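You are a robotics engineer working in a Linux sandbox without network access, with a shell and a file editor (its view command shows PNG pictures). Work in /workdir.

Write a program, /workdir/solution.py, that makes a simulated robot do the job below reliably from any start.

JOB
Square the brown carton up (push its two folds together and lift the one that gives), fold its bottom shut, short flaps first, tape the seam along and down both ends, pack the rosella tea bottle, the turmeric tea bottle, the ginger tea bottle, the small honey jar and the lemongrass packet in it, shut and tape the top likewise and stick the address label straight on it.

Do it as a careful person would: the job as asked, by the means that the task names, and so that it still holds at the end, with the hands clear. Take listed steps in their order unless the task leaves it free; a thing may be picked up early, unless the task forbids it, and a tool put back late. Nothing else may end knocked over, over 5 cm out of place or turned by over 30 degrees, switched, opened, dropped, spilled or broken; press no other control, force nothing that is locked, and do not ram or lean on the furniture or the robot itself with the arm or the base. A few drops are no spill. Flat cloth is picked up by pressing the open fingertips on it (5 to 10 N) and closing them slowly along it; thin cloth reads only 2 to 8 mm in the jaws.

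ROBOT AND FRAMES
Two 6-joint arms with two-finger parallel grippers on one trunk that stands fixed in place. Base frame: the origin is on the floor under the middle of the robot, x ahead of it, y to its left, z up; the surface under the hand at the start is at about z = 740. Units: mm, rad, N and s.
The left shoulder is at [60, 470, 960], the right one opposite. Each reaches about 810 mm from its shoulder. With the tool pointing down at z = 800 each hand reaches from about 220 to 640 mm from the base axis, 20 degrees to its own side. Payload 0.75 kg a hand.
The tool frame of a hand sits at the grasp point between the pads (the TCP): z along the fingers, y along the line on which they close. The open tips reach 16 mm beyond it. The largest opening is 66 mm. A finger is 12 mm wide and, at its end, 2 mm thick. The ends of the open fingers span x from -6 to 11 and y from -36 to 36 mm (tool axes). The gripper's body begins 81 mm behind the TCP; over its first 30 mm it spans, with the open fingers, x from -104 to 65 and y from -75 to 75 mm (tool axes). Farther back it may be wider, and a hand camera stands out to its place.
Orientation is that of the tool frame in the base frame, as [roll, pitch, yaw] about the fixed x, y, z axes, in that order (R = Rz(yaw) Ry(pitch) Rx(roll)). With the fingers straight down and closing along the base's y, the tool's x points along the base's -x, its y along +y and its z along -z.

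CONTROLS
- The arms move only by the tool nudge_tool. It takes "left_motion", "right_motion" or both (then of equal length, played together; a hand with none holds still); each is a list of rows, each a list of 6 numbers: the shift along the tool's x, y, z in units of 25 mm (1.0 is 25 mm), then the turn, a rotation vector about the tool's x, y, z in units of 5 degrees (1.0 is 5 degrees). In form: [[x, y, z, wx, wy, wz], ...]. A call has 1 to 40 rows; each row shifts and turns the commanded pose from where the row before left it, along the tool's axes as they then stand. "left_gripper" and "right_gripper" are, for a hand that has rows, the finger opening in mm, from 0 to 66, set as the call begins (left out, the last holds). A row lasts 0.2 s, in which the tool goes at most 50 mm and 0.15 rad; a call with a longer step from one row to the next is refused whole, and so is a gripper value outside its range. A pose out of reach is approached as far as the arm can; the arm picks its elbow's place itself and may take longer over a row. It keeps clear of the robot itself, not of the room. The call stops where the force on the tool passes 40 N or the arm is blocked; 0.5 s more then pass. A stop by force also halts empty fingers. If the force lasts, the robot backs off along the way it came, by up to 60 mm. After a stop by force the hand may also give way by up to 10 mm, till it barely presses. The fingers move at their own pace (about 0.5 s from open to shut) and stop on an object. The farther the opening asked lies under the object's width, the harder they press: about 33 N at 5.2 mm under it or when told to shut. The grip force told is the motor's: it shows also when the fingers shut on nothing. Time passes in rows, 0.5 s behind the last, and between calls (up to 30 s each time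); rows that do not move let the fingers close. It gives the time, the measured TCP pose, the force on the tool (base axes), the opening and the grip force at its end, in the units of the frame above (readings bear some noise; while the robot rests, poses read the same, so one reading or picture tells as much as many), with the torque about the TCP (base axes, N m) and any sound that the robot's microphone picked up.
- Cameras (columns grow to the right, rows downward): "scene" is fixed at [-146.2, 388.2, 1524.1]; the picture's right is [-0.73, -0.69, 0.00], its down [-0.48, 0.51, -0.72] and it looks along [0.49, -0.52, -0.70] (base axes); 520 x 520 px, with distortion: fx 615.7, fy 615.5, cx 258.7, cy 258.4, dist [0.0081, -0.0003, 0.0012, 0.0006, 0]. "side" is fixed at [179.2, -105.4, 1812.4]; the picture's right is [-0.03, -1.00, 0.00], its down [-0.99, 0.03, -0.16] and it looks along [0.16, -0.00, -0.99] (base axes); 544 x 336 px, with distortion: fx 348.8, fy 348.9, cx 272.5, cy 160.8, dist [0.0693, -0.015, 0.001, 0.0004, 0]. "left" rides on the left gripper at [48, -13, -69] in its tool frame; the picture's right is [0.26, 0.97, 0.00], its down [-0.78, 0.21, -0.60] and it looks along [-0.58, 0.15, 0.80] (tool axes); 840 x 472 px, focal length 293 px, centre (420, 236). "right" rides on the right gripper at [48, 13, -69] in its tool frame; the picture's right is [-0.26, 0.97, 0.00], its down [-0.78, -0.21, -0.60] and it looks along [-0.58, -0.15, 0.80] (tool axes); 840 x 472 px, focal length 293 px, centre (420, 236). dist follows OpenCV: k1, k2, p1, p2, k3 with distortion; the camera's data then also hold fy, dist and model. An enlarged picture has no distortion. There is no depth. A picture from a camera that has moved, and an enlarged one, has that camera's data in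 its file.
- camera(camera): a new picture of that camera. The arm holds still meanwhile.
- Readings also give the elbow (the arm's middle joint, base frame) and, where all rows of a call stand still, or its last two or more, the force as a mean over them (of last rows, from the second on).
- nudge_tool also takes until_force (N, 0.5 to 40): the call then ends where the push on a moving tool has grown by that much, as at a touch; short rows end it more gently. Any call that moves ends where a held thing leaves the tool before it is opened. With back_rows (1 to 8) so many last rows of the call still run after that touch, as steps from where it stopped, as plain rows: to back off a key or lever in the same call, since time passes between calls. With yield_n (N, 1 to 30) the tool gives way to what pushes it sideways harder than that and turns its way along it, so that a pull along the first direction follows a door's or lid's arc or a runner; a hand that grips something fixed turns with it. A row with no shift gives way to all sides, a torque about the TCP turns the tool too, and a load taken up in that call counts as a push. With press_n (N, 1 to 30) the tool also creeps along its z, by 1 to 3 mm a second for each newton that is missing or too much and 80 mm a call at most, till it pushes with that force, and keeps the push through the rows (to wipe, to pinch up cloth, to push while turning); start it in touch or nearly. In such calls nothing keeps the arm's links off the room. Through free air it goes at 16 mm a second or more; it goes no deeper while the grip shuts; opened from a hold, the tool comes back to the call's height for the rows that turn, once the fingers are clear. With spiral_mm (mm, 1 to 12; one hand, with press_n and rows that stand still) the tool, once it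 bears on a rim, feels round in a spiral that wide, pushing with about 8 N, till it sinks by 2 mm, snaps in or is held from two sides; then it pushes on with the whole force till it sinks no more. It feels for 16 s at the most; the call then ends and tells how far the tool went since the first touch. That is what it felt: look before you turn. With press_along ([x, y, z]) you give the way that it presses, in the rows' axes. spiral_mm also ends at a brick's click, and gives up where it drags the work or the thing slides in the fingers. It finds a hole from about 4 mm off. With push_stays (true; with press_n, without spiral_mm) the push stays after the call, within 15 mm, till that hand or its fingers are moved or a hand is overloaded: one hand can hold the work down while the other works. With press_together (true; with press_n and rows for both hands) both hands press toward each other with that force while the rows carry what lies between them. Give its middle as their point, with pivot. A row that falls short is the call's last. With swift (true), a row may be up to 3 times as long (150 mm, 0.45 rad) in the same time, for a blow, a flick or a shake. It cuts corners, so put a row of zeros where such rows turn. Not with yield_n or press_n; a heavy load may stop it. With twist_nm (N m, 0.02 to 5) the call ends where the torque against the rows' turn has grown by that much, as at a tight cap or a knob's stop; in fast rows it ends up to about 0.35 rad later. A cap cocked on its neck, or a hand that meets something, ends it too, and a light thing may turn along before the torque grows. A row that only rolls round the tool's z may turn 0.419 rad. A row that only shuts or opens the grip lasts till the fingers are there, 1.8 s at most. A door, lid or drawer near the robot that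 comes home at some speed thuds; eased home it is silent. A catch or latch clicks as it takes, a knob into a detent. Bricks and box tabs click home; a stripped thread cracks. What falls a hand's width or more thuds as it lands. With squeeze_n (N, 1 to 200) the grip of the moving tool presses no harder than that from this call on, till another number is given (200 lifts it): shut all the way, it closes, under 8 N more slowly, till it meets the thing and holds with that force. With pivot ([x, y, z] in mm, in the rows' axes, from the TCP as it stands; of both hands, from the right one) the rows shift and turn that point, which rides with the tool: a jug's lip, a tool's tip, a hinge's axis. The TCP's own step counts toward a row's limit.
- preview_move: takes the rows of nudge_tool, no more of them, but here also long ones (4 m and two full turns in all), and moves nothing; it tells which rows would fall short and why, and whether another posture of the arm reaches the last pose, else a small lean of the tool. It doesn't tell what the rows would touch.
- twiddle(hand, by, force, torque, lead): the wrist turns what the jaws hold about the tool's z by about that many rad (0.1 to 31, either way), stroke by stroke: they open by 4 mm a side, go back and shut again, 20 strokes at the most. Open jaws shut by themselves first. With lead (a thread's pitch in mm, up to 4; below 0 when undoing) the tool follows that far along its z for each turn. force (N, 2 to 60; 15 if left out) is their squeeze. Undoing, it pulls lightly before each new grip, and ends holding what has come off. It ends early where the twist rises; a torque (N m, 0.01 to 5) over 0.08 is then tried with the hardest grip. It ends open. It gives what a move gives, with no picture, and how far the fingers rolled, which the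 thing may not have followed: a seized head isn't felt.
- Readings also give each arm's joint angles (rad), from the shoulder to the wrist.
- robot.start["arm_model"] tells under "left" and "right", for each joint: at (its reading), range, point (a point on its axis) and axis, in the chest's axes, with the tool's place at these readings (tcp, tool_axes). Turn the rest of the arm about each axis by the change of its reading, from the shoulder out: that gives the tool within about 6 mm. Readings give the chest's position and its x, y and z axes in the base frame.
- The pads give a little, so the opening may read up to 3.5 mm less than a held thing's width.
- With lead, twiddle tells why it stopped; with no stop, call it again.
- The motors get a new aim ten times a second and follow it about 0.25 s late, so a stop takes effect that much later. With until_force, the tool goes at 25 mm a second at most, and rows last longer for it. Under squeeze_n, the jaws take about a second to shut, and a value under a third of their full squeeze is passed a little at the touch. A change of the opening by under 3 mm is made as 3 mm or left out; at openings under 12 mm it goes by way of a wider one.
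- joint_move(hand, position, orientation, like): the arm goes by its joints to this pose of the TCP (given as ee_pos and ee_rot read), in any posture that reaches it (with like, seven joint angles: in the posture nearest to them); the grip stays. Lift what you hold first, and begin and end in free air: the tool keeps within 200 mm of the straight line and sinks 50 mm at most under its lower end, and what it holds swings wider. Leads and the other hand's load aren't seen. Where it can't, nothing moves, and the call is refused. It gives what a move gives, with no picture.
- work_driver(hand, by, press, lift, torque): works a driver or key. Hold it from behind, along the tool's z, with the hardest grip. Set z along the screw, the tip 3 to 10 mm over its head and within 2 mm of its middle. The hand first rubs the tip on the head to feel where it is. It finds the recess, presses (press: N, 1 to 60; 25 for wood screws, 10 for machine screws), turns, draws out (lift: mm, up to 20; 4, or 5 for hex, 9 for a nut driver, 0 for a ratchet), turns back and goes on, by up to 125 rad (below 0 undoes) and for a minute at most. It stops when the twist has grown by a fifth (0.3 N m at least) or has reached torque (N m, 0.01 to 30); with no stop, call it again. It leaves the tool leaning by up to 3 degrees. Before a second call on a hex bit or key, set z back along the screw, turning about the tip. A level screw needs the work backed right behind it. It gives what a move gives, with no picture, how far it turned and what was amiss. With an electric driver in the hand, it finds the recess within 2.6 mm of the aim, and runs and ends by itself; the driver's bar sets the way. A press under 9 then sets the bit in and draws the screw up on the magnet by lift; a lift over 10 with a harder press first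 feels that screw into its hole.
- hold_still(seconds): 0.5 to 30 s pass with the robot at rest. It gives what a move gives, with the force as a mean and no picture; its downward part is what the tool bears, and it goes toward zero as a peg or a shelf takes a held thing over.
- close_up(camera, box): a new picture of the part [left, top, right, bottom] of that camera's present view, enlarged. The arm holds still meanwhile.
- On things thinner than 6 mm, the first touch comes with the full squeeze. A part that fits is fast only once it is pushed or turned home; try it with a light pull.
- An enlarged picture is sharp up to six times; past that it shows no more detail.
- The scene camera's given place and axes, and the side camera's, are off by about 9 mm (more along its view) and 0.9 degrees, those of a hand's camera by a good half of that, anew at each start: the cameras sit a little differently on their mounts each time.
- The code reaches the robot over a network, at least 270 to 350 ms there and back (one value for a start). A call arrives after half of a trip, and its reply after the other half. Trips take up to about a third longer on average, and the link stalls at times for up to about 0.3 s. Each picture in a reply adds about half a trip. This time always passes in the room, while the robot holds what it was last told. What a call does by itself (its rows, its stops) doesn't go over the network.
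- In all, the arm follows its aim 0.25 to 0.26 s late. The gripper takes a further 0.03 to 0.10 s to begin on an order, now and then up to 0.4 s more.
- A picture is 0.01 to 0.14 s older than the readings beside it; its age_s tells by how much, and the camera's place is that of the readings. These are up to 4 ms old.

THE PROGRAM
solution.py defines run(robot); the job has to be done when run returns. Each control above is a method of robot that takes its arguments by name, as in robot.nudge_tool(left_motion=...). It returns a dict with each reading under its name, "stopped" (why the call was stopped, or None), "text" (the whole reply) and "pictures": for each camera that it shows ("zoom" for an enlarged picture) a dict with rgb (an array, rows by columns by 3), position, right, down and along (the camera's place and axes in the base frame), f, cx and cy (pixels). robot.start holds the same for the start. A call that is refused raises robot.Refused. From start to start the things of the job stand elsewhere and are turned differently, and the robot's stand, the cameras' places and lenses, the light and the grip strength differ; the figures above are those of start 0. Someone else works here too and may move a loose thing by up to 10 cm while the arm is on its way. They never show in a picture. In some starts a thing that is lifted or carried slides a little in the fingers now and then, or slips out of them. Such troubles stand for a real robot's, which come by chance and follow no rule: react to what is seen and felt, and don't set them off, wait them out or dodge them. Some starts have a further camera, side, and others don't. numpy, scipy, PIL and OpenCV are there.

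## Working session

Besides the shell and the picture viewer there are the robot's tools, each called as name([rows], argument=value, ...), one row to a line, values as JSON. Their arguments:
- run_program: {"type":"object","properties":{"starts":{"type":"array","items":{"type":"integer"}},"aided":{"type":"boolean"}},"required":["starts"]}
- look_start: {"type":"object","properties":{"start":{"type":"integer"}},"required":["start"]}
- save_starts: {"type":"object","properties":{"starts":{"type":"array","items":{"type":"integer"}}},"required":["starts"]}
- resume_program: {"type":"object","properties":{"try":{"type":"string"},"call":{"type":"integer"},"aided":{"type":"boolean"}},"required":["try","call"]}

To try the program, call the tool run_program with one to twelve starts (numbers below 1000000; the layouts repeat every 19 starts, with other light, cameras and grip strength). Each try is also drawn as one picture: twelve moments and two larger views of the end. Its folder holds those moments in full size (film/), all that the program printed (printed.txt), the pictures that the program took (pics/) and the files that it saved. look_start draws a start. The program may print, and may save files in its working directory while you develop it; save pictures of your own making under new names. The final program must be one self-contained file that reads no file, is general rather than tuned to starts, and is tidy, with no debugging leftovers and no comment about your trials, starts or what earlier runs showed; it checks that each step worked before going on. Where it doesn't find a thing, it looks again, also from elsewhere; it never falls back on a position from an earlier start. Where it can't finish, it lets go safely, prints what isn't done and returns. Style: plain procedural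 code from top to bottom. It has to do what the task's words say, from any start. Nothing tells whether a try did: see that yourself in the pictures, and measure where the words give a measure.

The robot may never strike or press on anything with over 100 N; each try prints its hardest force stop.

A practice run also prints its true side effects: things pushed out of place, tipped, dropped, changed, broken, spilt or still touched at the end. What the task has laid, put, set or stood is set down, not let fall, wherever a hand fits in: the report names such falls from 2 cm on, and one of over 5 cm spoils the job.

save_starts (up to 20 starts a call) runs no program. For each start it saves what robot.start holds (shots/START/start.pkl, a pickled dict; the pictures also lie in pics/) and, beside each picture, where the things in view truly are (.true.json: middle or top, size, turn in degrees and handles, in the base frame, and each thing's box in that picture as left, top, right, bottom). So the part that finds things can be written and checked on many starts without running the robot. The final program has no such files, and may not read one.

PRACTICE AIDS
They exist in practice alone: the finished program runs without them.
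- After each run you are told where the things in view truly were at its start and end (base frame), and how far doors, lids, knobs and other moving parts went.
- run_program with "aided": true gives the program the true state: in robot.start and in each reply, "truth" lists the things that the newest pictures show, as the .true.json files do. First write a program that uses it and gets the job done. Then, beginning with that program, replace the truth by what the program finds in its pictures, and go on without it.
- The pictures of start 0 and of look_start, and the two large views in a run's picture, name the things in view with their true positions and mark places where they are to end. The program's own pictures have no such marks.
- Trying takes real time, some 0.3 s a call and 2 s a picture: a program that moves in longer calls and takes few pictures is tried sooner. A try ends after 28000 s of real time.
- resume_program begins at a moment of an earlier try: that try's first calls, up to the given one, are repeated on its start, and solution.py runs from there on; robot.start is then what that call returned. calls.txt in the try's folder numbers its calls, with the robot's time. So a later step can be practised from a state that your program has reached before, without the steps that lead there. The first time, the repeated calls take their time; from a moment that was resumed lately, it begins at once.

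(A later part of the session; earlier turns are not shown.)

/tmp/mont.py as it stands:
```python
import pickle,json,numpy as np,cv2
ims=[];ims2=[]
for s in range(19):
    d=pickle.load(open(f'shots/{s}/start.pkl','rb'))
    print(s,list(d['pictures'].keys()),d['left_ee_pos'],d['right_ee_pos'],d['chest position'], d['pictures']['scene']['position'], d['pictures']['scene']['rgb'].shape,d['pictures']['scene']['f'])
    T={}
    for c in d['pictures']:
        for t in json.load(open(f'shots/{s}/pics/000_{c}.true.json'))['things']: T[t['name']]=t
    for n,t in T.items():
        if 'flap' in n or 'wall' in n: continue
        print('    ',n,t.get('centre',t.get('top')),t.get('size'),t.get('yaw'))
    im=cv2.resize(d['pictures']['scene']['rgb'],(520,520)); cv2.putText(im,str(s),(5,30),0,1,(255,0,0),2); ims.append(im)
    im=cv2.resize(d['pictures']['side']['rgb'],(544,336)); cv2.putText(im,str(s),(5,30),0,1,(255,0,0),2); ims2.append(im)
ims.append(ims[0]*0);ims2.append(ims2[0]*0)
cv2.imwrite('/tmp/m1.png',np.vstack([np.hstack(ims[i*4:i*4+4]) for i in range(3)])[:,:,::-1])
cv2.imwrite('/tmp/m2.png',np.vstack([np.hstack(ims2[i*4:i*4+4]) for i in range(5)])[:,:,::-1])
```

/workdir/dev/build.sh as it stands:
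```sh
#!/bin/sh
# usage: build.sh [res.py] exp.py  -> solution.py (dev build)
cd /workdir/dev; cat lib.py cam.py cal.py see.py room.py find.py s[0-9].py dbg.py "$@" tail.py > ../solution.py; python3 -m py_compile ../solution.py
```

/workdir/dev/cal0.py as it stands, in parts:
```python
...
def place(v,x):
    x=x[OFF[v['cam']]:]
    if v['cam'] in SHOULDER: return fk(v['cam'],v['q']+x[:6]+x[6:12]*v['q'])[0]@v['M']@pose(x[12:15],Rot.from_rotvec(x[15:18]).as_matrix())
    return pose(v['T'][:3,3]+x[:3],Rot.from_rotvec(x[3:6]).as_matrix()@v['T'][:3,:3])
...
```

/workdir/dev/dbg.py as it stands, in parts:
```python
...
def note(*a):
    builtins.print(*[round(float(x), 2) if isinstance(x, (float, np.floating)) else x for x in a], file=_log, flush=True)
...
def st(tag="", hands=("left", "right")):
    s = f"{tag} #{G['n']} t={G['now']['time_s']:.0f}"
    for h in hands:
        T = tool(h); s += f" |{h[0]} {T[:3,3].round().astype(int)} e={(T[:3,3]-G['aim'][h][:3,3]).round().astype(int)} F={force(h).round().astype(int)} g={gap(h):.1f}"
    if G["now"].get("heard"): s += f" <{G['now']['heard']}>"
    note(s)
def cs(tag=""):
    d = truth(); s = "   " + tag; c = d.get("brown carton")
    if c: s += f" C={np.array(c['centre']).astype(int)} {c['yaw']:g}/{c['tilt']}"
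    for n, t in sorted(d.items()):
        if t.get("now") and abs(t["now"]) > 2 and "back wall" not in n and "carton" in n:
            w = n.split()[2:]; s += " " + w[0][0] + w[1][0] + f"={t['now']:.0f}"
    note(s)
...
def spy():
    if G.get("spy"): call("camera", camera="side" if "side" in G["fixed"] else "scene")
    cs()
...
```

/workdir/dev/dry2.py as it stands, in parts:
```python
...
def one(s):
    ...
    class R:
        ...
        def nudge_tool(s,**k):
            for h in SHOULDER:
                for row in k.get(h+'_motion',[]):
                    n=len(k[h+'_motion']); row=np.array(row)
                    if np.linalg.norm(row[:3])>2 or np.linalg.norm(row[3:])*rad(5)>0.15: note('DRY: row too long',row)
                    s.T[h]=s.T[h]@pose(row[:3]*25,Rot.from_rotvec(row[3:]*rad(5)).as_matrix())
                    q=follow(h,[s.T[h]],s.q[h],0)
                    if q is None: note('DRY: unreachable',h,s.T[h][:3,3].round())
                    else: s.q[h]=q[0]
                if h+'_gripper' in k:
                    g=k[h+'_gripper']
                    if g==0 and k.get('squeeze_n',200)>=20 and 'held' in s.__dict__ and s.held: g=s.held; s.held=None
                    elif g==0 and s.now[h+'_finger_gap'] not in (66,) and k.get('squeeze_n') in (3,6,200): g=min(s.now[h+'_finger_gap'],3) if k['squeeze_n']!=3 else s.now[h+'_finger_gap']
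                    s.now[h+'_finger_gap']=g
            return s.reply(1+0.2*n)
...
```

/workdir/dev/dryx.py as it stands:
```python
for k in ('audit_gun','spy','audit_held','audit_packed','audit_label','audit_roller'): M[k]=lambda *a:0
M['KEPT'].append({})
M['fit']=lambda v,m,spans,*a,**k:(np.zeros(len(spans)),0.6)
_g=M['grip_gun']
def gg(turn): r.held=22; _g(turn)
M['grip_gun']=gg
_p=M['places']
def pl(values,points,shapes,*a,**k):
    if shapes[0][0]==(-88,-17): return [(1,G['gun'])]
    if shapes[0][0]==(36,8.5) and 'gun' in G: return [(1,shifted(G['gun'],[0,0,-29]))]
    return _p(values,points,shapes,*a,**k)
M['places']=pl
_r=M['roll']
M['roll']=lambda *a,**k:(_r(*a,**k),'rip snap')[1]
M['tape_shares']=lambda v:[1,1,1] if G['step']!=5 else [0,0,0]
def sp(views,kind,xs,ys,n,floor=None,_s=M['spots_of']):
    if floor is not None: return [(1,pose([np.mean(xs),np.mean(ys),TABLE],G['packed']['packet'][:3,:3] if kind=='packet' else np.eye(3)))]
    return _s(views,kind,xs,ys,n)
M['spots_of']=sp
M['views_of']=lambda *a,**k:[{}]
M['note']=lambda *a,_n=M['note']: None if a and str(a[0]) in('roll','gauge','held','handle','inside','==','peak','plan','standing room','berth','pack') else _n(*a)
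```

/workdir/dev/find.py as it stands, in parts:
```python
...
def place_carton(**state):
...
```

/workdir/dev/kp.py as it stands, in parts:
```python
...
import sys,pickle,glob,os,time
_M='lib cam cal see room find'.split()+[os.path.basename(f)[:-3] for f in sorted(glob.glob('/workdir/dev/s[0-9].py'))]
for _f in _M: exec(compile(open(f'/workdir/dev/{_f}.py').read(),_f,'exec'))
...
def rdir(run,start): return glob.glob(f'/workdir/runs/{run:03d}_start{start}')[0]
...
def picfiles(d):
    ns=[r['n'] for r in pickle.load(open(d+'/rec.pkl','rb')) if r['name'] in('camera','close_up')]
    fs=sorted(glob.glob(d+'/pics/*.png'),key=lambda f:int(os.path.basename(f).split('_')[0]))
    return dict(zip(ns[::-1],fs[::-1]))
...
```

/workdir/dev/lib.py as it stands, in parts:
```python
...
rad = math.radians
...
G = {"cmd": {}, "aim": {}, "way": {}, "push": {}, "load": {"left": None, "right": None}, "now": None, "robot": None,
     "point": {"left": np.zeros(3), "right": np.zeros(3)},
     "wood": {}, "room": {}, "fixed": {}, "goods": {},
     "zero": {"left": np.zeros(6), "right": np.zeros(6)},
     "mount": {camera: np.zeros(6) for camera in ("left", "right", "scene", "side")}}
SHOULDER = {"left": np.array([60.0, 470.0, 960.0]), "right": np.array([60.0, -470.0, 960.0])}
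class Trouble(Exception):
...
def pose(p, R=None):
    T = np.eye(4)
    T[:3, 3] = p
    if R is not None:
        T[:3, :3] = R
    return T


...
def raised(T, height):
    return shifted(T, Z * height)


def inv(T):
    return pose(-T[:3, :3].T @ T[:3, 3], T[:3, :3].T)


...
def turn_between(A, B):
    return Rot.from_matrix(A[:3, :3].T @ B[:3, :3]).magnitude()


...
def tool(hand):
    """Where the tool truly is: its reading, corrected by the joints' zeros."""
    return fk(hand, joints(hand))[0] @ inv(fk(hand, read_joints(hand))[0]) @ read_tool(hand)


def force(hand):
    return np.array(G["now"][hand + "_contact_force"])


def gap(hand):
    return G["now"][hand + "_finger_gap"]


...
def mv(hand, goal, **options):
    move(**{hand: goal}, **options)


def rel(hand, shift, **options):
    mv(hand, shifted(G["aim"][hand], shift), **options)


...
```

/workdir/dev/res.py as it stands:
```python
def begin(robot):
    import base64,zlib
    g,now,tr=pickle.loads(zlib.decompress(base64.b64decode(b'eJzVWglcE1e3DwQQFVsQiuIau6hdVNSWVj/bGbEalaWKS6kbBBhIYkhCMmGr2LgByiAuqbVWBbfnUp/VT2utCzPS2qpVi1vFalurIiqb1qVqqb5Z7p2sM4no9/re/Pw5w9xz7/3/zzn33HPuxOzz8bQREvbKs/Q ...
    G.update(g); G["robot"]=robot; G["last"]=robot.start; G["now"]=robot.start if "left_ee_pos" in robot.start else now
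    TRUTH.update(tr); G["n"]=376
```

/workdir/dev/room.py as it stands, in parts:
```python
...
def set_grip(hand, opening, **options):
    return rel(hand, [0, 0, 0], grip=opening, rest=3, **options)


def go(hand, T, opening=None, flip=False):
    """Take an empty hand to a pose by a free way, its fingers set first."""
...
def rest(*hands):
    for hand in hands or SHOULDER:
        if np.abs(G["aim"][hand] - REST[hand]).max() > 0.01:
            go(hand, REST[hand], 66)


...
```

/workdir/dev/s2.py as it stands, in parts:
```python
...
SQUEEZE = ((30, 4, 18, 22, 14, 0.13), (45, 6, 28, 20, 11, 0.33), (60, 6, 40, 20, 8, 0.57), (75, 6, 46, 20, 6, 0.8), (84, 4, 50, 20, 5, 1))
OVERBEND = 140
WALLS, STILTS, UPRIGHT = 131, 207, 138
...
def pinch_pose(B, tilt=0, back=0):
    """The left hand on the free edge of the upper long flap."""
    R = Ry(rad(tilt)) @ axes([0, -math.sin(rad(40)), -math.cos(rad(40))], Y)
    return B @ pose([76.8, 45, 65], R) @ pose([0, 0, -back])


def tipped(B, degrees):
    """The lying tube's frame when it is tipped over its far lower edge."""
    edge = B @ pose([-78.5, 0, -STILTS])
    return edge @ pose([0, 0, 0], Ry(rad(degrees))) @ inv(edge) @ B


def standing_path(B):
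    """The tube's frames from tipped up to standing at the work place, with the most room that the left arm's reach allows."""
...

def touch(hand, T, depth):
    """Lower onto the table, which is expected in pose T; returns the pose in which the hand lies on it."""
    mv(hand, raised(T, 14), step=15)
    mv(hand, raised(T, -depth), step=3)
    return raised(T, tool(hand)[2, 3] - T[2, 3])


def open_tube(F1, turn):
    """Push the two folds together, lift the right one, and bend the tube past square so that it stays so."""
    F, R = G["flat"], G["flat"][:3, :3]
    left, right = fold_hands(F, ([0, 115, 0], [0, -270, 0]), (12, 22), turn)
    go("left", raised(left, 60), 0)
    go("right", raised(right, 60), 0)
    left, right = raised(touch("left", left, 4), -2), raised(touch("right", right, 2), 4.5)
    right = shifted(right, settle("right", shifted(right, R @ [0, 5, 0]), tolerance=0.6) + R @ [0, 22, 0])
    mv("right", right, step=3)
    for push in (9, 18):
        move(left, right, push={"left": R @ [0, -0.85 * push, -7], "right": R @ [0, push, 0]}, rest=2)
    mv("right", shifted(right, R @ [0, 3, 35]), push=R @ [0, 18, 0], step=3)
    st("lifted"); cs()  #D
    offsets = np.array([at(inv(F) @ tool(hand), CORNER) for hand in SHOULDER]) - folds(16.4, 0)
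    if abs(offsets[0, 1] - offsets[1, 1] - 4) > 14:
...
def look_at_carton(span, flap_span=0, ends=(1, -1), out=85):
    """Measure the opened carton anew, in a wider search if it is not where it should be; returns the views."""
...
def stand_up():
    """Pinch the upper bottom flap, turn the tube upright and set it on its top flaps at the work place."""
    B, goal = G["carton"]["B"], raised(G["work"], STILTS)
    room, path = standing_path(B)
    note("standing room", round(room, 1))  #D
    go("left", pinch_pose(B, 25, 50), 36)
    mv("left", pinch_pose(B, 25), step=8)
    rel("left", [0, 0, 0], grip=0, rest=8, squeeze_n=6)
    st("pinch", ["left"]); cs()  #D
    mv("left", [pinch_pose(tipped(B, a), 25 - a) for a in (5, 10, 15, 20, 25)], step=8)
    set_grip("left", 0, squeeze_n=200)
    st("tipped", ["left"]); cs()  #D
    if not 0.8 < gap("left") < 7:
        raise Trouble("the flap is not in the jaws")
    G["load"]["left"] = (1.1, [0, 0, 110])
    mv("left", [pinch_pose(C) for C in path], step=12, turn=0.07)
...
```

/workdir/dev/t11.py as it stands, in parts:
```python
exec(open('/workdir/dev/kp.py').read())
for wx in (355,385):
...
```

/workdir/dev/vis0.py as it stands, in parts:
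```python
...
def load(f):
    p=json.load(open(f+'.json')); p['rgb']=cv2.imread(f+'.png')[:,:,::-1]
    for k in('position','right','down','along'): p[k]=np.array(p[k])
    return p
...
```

```bash
cd /workdir/dev && ./log 65 3 | tail -32 | cut -c1-200; ./log 65 12 | tail -12 | cut -c1-200; cat > rc.py <<'E'
#!/usr/bin/env python3
"""rc.py run start n0 n1: calls of a try with the true tool poses"""
import sys
exec(open('/workdir/dev/kp.py').read()) if __import__('os').chdir('/workdir/dev') is None else 0
run_,start,n0,n1=map(int,sys.argv[1:5])
R=pickle.load(open(rdir(run_,start)+'/rec.pkl','rb'))
for r in R:
    if 'G' in r: g=r['G']
    if n0<=r['n']<=n1 and 'left_ee_pos' in r['reply'] and r['name'] not in('camera','close_up'):
        G.update(g); G['now']=r['reply']; a=r['args']
        hs=[h for h in SHOULDER if h+'_motion' in a or a.get('hand')==h]
        s=f"{r['n']} {r['name'][:5]} t={r['reply']['time_s']:.0f}"
        for h in hs:
            s+=f" |{h[0]} rows={len(a.get(h+'_motion',[]))} grip={a.get(h+'_gripper')} at={tool(h)[:3,3].round(1)} aim={G['aim'][h][:3,3].round(1)} F={force(h).round()} g={gap(h)}"
        print(s.replace('  ',' '), a.get('squeeze_n',''), (r['reply']['stopped'] or '')[:70], r['reply'].get('heard') or '')
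E
chmod +x rc.py; ./rc.py 70 12 112 135
```

```text
 C=[334 -187 743] -86.7/1 lw=39 rw=39
60 #144 t=314 |l [329 -84 763] e=[-4 2 -11] F=[5 0 -5] g=0.0 |r [344 -412 878] e=[1 0 1] F=[0 -8 1] g=0.0
 C=[334 -205 747] -87.7/3 lw=57 rw=57
75 #145 t=315 |l [338 -98 775] e=[3 1 3] F=[-4 14 4] g=0.0 |r [340 -391 897] e=[1 0 2] F=[-1 -5 1] g=0.0
 C=[339 -220 754] -89.7/6 lw=76 rw=76
84 #146 t=317 |l [340 -109 766] e=[4 1 3] F=[-5 12 4] g=0.0 |r [337 -375 905] e=[0 1 3] F=[0 -3 1] g=0.0
 C=[340 -231 750] -90.7/5 lw=85 rw=85
88 #147 t=318 |r [337 -353 907] e=[0 2 3] F=[-8 -4 19] g=0.0
 C=[340 -231 751] -90.7/5 lw=94 rw=94
100 #150 t=324 |r [337 -319 905] e=[0 5 2] F=[-2 -1 17] g=0.0
 C=[340 -231 742] -89.7/0 lw=102 rw=102
115 #151 t=326 |r [337 -280 892] e=[0 6 1] F=[0 3 13] g=0.0
 C=[340 -231 742] -89.7/0 lw=118 rw=118
134 #152 t=329 |r [340 -250 865] e=[3 -4 2] F=[-6 -8 20] g=0.0
 C=[344 -235 742] -91.7/0 lw=135 rw=135
115 #153 t=332 |r [335 -288 888] e=[-1 -2 -3] F=[6 4 -2] g=0.0
 C=[344 -231 742] -91.7/0 lw=116 rw=116
100 #154 t=334 |r [337 -326 900] e=[0 -2 -2] F=[6 2 -3] g=0.0
 C=[344 -231 742] -91.7/0 lw=101 rw=101
88 #155 t=335 |r [337 -355 903] e=[1 0 -1] F=[6 1 -3] g=0.0
 C=[344 -231 742] -91.7/0 lw=89 rw=89
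carton 0.48 #165 (277,-238,-1) shear -6 flaps [0 0 0 0] | off [-1.8 0.7 0.1] yaw 0.3 th 83 [0.0, None, 0.0, -0.0]
standing room 25
pinch #172 t=372 |l [213 -192 895] e=[0 -1 0] F=[-1 10 4] g=13.3
 C=[344 -231 742] -91.7/0 lw=82 rw=82
tipped #174 t=378 |l [303 -193 996] e=[-1 0 0] F=[-1 3 -3] g=2.6
 C=[357 -227 801] -92.7/26 lw=81 rw=81
carried #175 t=386 |l [342 -73 1030] e=[0 -1 0] F=[2 -4 -2] g=2.6
 C=[310 -218 886] -22.7/86 bb=-3 lw=80 rw=80
carton 0.55 #180 (352,-156,67) shear -9 flaps [0 0 0 0] | off [0.9 2. 0.5] yaw -1.0 th 80 [0.2, 0.5, 0.0, -0.0]
carton 0.52 #190 (352,-156,67) shear -8 flaps [2 2 4 0] | off [1.3 1.9 0.5] yaw -1.0 th 80 [0.2, 0.5, 0.0, -0.0]
END 190 401
 flat off [47.7 -215.4] 1.0
plan 19.5 15.4 (337,-160,-0) (337,-240,-0) 0
transfer jar (364,49,-0) -> (380,60,-0) lift 30 lean 0
last look jar 0.92 [1.5 -1.3] 0.0
took jar #84 t=213 |l [364 48 795] e=[-1 0 -2] F=[1 -2 3] g=49.5
set #88 t=221 |l [378 61 795] e=[-1 0 1] F=[1 -1 6] g=49.5
 GOODS OFF small [377. 61. 772.] tilt 0 off 3
bottle [0.85, 0.85, 0.81, 0.42, 0.4]
jar [0.7, 0.55, 0.18]
packet [0.65, 0.48, 0.48]
CRASH ['drag(plan[0])', 'mv("right", [C @ tip_at([0, -130, 9], R) for C in drag_path(F, goal)], push=[0, 0, -8], step=6, turn=0.03)', 'move(**{hand: goal}, **options)', 'raise Trouble(f"a move was sto
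END 105 255
116 nudge t=274 |l rows=4 grip=0.0 at=[359.3 430.5 999.9] aim=[ 360. 430. 1000.] F=[6. 0. 0.] g=0.0 200  
117 joint t=275 |l rows=0 grip=None at=[408.8 348.1 978.7] aim=[410.2 347.9 979.1] F=[-7. 1. -2.] g=0.0   
118 joint t=277 |l rows=0 grip=None at=[410.9 117.9 889.7] aim=[413.6 118.8 890.3] F=[-7. 6. 0.] g=0.0   
119 joint t=278 |l rows=0 grip=None at=[327.9 12.2 814. ] aim=[332.8 13.8 814.4] F=[-5. 8. 2.] g=0.0   
120 nudge t=280 |r rows=4 grip=0.0 at=[ 360. -441.1 1080.8] aim=[ 360. -440. 1080.] F=[ 1. 1. -4.] g=0.0 200  
121 joint t=282 |r rows=0 grip=None at=[ 354.4 -391.8 813.2] aim=[ 353. -391.4 812.6] F=[ 2. -1. 4.] g=0.0   
122 nudge t=284 |l rows=4 grip=None at=[330.7 12.4 769.2] aim=[332.8 13.8 768.4] F=[ 1. -3. 2.] g=0.0   
123 nudge t=286 |l rows=6 grip=None at=[330.7 13.1 758.4] aim=[332.8 13.8 750.4] F=[-5. 10. 18.] g=0.0   
124 nudge t=288 |r rows=4 grip=None at=[ 352.3 -392.2 767.4] aim=[ 353. -391.4 766.6] F=[0. 0. 4.] g=0.0   
125 nudge t=290 |r rows=6 grip=None at=[ 352.4 -391.9 759.8] aim=[ 352.4 -391.9 759.8] F=[1. 1. 4.] g=0.7  stopped in row 6 (right hand): the force on the tool passed its limit  
126 nudge t=293 |l rows=7 grip=None at=[331.  20.9 826.6] aim=[330.7 21.3 827.7] F=[ 5. -9. -3.] g=0.0   
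127 nudge t=295 |r rows=7 grip=None at=[ 350.7 -407.2 824. ] aim=[ 353.1 -407.1 826.8] F=[-1. 0. -6.] g=0.0   
128 nudge t=298 |l rows=4 grip=66.0 at=[330.2 21. 826.5] aim=[330.7 21.3 827.7] F=[ 1. -1. 1.] g=66.0 200  
129 joint t=299 |l rows=0 grip=None at=[404.1 131. 889.8] aim=[401.1 128.4 888.8] F=[ 8. -7. -2.] g=66.0   
130 joint t=300 |l rows=0 grip=None at=[407.3 353. 973.7] aim=[406.6 352.5 973.7] F=[ 8. -2. -0.] g=66.0   
131 joint t=302 |l rows=0 grip=None at=[ 360.2 430.9 1000.1] aim=[ 360. 430. 1000.] F=[7. 1. 2.] g=66.0   
132 nudge t=304 |r rows=4 grip=66.0 at=[ 350.9 -407.6 825. ] aim=[ 353.1 -407.1 826.8] F=[ 0. 1. -6.] g=66.0 200  
133 joint t=306 |r rows=0 grip=None at=[ 360. -439.9 1079.3] aim=[ 360. -440. 1080.] F=[ 1. -0. -4.] g=66.0   
```

```bash
cd /workdir && diff <(sed -n '/^def pinch_pose/,/^def standing_path/p;/^def stand_up/,/^def pivot_pose/p' runs/065_start3/solution.py) <(sed -n '/^def pinch_pose/,/^def standing_path/p;/^def stand_up/,/^def pivot_pose/p' runs/070_start3/solution.py); cd dev; ./rc.py 65 3 166 176; ./rc.py 70 3 177 186; ./rc.py 70 7 218 226;  ./rc.py 70 14 205 212; ls ../runs/070_start3/film
```

```text
36c36,37
<         seen = look_at_carton(25, hands=["right"])
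---
>         look_at_carton(25, ends=[-1])
>         seen = G["carton"]["B"]
166 nudge t=352 |l rows=4 grip=36.0 at=[358.3 430.2 999.8] aim=[ 360. 430. 1000.] F=[8. 1. 0.] g=35.9 200  
167 joint t=360 |l rows=0 grip=None at=[403.9 407. 895.3] aim=[403.9 407.6 894.9] F=[ 2. -1. 4.] g=35.9   
168 joint t=362 |l rows=0 grip=None at=[380.8 196.4 967. ] aim=[382.3 196.6 968.1] F=[-3. 6. -0.] g=35.9   
169 joint t=364 |l rows=0 grip=None at=[ 181.7  -4. 1087.6] aim=[ 183.3  -4.4 1089.7] F=[ 2. 7. -2.] g=35.9   
170 joint t=365 |l rows=0 grip=None at=[ 179. -157.  909.4] aim=[ 179.5 -158.5 911.4] F=[-0. 8. 2.] g=35.9   
171 nudge t=367 |l rows=7 grip=None at=[ 212.3 -190.1 893.8] aim=[ 213.4 -191.4 895.3] F=[-1. 12. 2.] g=35.9   
172 nudge t=372 |l rows=9 grip=0.0 at=[ 213. -191.9 895.4] aim=[ 213.4 -191.4 895.3] F=[-1. 10. 4.] g=13.3 6  
173 nudge t=377 |l rows=20 grip=None at=[ 303.8 -193.3 995.3] aim=[ 304.5 -193.6 995.7] F=[-1. 2. -5.] g=3.3   
174 nudge t=378 |l rows=4 grip=0.0 at=[ 303.4 -193.4 995.9] aim=[ 304.5 -193.6 995.7] F=[-1. 3. -3.] g=2.6 200  
175 nudge t=386 |l rows=35 grip=None at=[ 341.6 -72.9 1030.1] aim=[ 342.  -71.9 1030. ] F=[ 2. -4. -2.] g=2.6   
176 nudge t=387 |l rows=1 grip=None at=[ 341.6 -73. 1025.1] aim=[ 342.  -71.9 1022. ] F=[ 5. -16.  2.] g=2.6   
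177 nudge t=373 |l rows=4 grip=36.0 at=[ 359.2 431. 1000. ] aim=[ 360. 430. 1000.] F=[6. 1. 2.] g=35.5 200  
178 joint t=382 |l rows=0 grip=None at=[394.3 414.1 892.5] aim=[394.7 414.8 892.1] F=[ 1. -1. 3.] g=35.5   
179 joint t=384 |l rows=0 grip=None at=[377. 215.6 964. ] aim=[378.3 215.8 965.1] F=[-4. 6. -1.] g=35.5   
180 joint t=385 |l rows=0 grip=None at=[ 190.8  15.3 1086.6] aim=[ 191.7  15.2 1088.7] F=[ 1. 7. -1.] g=35.5   
181 joint t=387 |l rows=0 grip=None at=[ 181.6 -133.1 909.6] aim=[ 182. -134.7 911.4] F=[-1. 8. 2.] g=35.5   
182 nudge t=389 |l rows=7 grip=None at=[ 214.9 -167.7 894. ] aim=[ 215.4 -168.2 895.3] F=[-1. 9. 2.] g=35.5   
183 nudge t=394 |l rows=9 grip=0.0 at=[ 216.2 -168.6 895.4] aim=[ 215.4 -168.2 895.3] F=[-1. 7. 4.] g=14.1 6  
184 nudge t=399 |l rows=20 grip=None at=[ 300. -173.8 989.3] aim=[ 306.4 -171.9 995.7] F=[ 0. -3. -8.] g=10.7   
185 nudge t=400 |l rows=4 grip=0.0 at=[ 299.7 -173.9 989.7] aim=[ 306.4 -171.9 995.7] F=[-0. -4. -7.] g=9.6 200  
218 nudge t=459 |l rows=4 grip=36.0 at=[359.4 431.5 999.7] aim=[ 360. 430. 1000.] F=[3. 0. 0.] g=35.9 200  
219 joint t=469 |l rows=0 grip=None at=[393.9 420. 891.9] aim=[394. 421.2 891.7] F=[ 1. -0. 4.] g=35.9   
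220 joint t=471 |l rows=0 grip=None at=[384. 226.6 964.9] aim=[385. 227. 965.8] F=[-3. 6. -2.] g=35.9   
221 joint t=473 |l rows=0 grip=None at=[ 208.1  22.3 1088.8] aim=[ 209.1  22. 1091.2] F=[-0. 7. -0.] g=35.9   
222 joint t=475 |l rows=0 grip=None at=[ 207.7 -122.7 910.1] aim=[ 207.2 -124.4 911.4] F=[-2. 7. 3.] g=35.9   
223 nudge t=478 |l rows=7 grip=None at=[ 240.4 -157.4 892.6] aim=[ 240.9 -157.6 895.3] F=[-2. 9. 3.] g=35.9   
224 nudge t=482 |l rows=9 grip=0.0 at=[ 241. -159.7 896.2] aim=[ 240.9 -157.6 895.3] F=[-1. 4. 4.] g=15.8 6  
225 nudge t=486 |l rows=20 grip=None at=[ 319.5 -163.  983.9] aim=[ 332. -160.3 995.7] F=[-3. 0. -8.] g=7.4   
226 nudge t=488 |l rows=4 grip=0.0 at=[ 319.6 -163.  984.1] aim=[ 332. -160.3 995.7] F=[-2. 1. -6.] g=7.4 200  
205 nudge t=421 |l rows=4 grip=36.0 at=[ 359.3 431.2 1000.1] aim=[ 360. 430. 1000.] F=[8. 0. 1.] g=36.0 200  
206 joint t=430 |l rows=0 grip=None at=[315.7 439.6 920.6] aim=[315.7 439.9 919.7] F=[ 0. -0. 4.] g=36.0   
207 joint t=432 |l rows=0 grip=None at=[ 413.1 209.7 1073.4] aim=[ 413.9 210.2 1075.8] F=[-2. 5. -2.] g=36.0   
208 joint t=434 |l rows=0 grip=None at=[ 170.4 -25.2 1299.7] aim=[ 171.2 -24.8 1300.7] F=[ 0. 2. -3.] g=36.0   
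209 joint t=436 |l rows=0 grip=None at=[ 171.1 -133.9 909.5] aim=[ 171.6 -134.8 911.4] F=[2. 9. 2.] g=36.0   
210 nudge t=438 |l rows=7 grip=None at=[ 206. -166.7 892.5] aim=[ 205.7 -167.6 895.3] F=[-0. 10. 2.] g=36.0   
211 nudge t=442 |l rows=9 grip=0.0 at=[ 206.8 -167.8 892.1] aim=[ 205.7 -167.6 895.3] F=[0. 6. 4.] g=15.9 6  
212 nudge t=445 |l rows=20 grip=None at=[ 217.9 -169.4 919.8] aim=[ 217.9 -169.4 919.8] F=[1. 1. 0.] g=4.4  stopped in row 4 (left hand): the held thing left the tool; the comman 
00_0s.png
01_26s.png
02_57s.png
03_83s.png
04_109s.png
05_133s.png
06_167s.png
07_203s.png
08_239s.png
09_281s.png
10_352s.png
11_400s.png
```

```bash
cd /workdir/dev && ./mont.py -c 3 -w 560 /workdir/runs/070_start3/film/11_400s.png /workdir/runs/070_start7/film/11*.png /workdir/runs/070_start14/film/11*.png
```

```text
['/workdir/runs/070_start14', '/workdir/runs/070_start12', '/workdir/runs/070_start7', '/workdir/runs/070_start3'] 3
```

View /tmp/a.png

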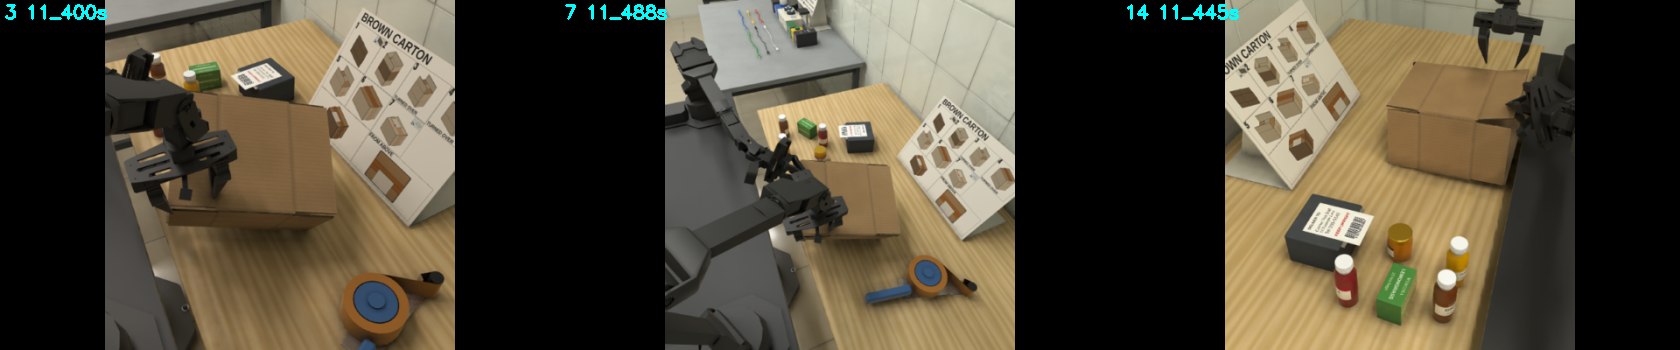

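View /workdir/runs/070_start7/film.png

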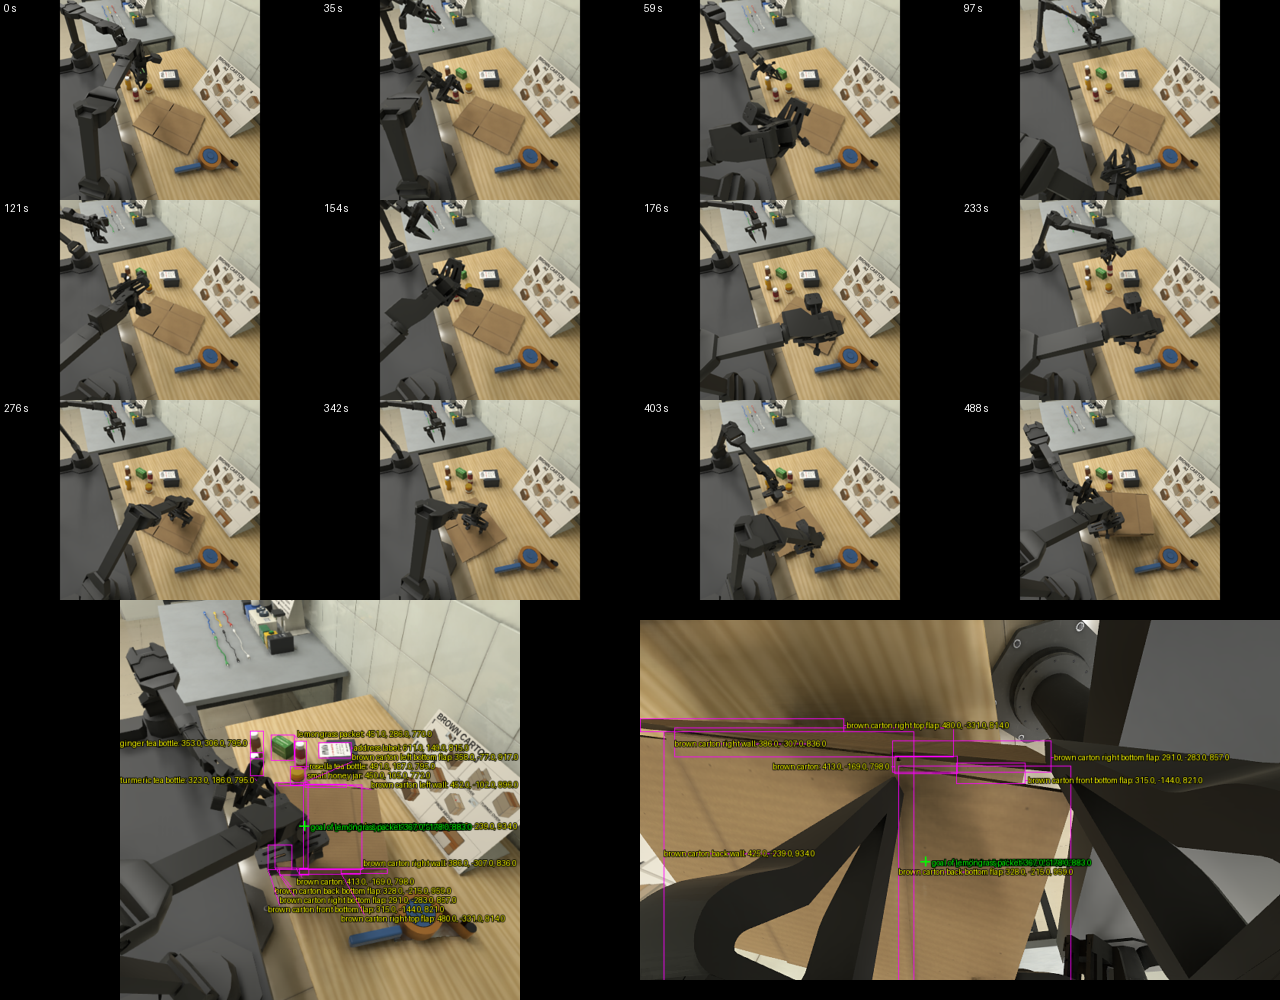

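```bash
cd /workdir/dev && python3 - <<'E'
s=open('s2.py').read()
old=s[s.index('def touch('):s.index('def open_tube')]
new='''def touch(hand, T):
    """Lower bit by bit onto the table, which is expected near pose T; returns the pose in which the hand lies on it."""
    mv(hand, raised(T, 20), step=15)
    mv(hand, raised(T, 11), step=3)
    free = (tool(hand) - G["aim"][hand])[2, 3]
    for height in range(9, -6, -2):
        mv(hand, raised(T, height))
        if (tool(hand) - G["aim"][hand])[2, 3] > free + 2.4:
            break
    st(f"touch {height} {tool(hand)[2, 3] - T[2, 3]:.1f}", [hand])  #D
    return raised(T, tool(hand)[2, 3] - T[2, 3])


'''
s=s.replace(old,new).replace('touch("left", left, 4)','touch("left", left)').replace('touch("right", right, 2)','touch("right", right)').replace('OVERBEND = 140','OVERBEND = 136')
old=s[s.index('def stand_up'):s.index('def pivot_pose')]
new='''def lift_tube():
    """Pinch the upper bottom flap, turn the tube upright and set it on its top flaps at the work place."""
    B, goal = G["carton"]["B"], raised(G["work"], STILTS)
    room, path = standing_path(B)
    note("standing room", round(room, 1))  #D
    rest("right")
    go("left", pinch_pose(B, 25, 50), 36)
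    mv("left", pinch_pose(B, 25), step=8)
    rel("left", [0, 0, 0], grip=0, rest=5, squeeze_n=12)
    st("pinch", ["left"]); cs()  #D
    mv("left", pinch_pose(tipped(B, 6), 19), step=3)
    mv("left", [pinch_pose(tipped(B, a), 25 - a) for a in (10, 15, 20, 25)], step=8, grip=0, squeeze_n=200)
    st("tipped", ["left"]); spy()  #D
    if not 0.8 < gap("left") < 7:
        raise Trouble("the flap is not in the jaws")
    G["load"]["left"] = (1.1, [0, 0, 110])
    mv("left", [pinch_pose(C) for C in path], step=12, turn=0.07)
    st("carried", ["left"]); spy()  #D
    aim = goal
    for _ in range(3):
        mv("left", pinch_pose(raised(aim, 10)), step=8)
        mv("left", pinch_pose(raised(aim, -2)), step=4)
        place_carton(B=goal, shear=-6)
        look_at_carton(25, ends=[-1])
        seen = G["carton"]["B"]
        if np.linalg.norm(seen[:2, 3] - goal[:2, 3]) < 6 and turn_between(seen, goal) < rad(2.5):
            break
        rel("left", [0, 0, 12], step=4)
        aim = goal @ inv(seen) @ aim


def stand_up():
    for _ in range(4):
        try:
            lift_tube()
        except Trouble as why:
            note("TROUBLE", why)  #D
        G["load"]["left"] = None
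        set_grip("left", 30, squeeze_n=200)
        mv("left", G["aim"]["left"] @ pose([0, 0, -55]), step=10)
        rest("left")
        look_at_carton(15, 15)
        if G["carton"]["B"][2, 2] > 0.9:
            return
    raise Trouble("the carton does not stand up")


'''
s=s.replace(old,new)
open('s2.py','w').write(s)
E
grep -n "look_at_carton\|^def " s3.py s4.py | grep -B1 look_at_carton | head -40; ./build.sh e0.py && ./dry2.py 12 | tail -3
```

```text
s3.py:74:def level_short_flaps():
s3.py:78:        look_at_carton(10, 30)
--
s3.py:108:def fold_flaps():
s3.py:119:            look_at_carton(15, 25)
s3.py:126:            look_at_carton(25, 50)
--
s4.py:239:def tape_seam():
s4.py:260:        views = look_at_carton(15, 30, out=160)
FAILED the carton does not stand up None
CRASH ['raise Trouble("the carton does not stand up")', 'Trouble: the carton does not stand up'] None
END 161 395
```

```bash
cd /workdir/dev && sed -i "s/k.get('squeeze_n') in (3,6,200)/k.get('squeeze_n') in (3,6,12,200)/" dry2.py && ./dry2.py 12 | tail -3
```

```text
transfer bottle 2 (276,135,-28) -> (320,65,-118) lift 30 lean 0
transfer bottle 3 (412,148,-67) -> (320,65,23) lift 90 lean 0
END 690 1785
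```

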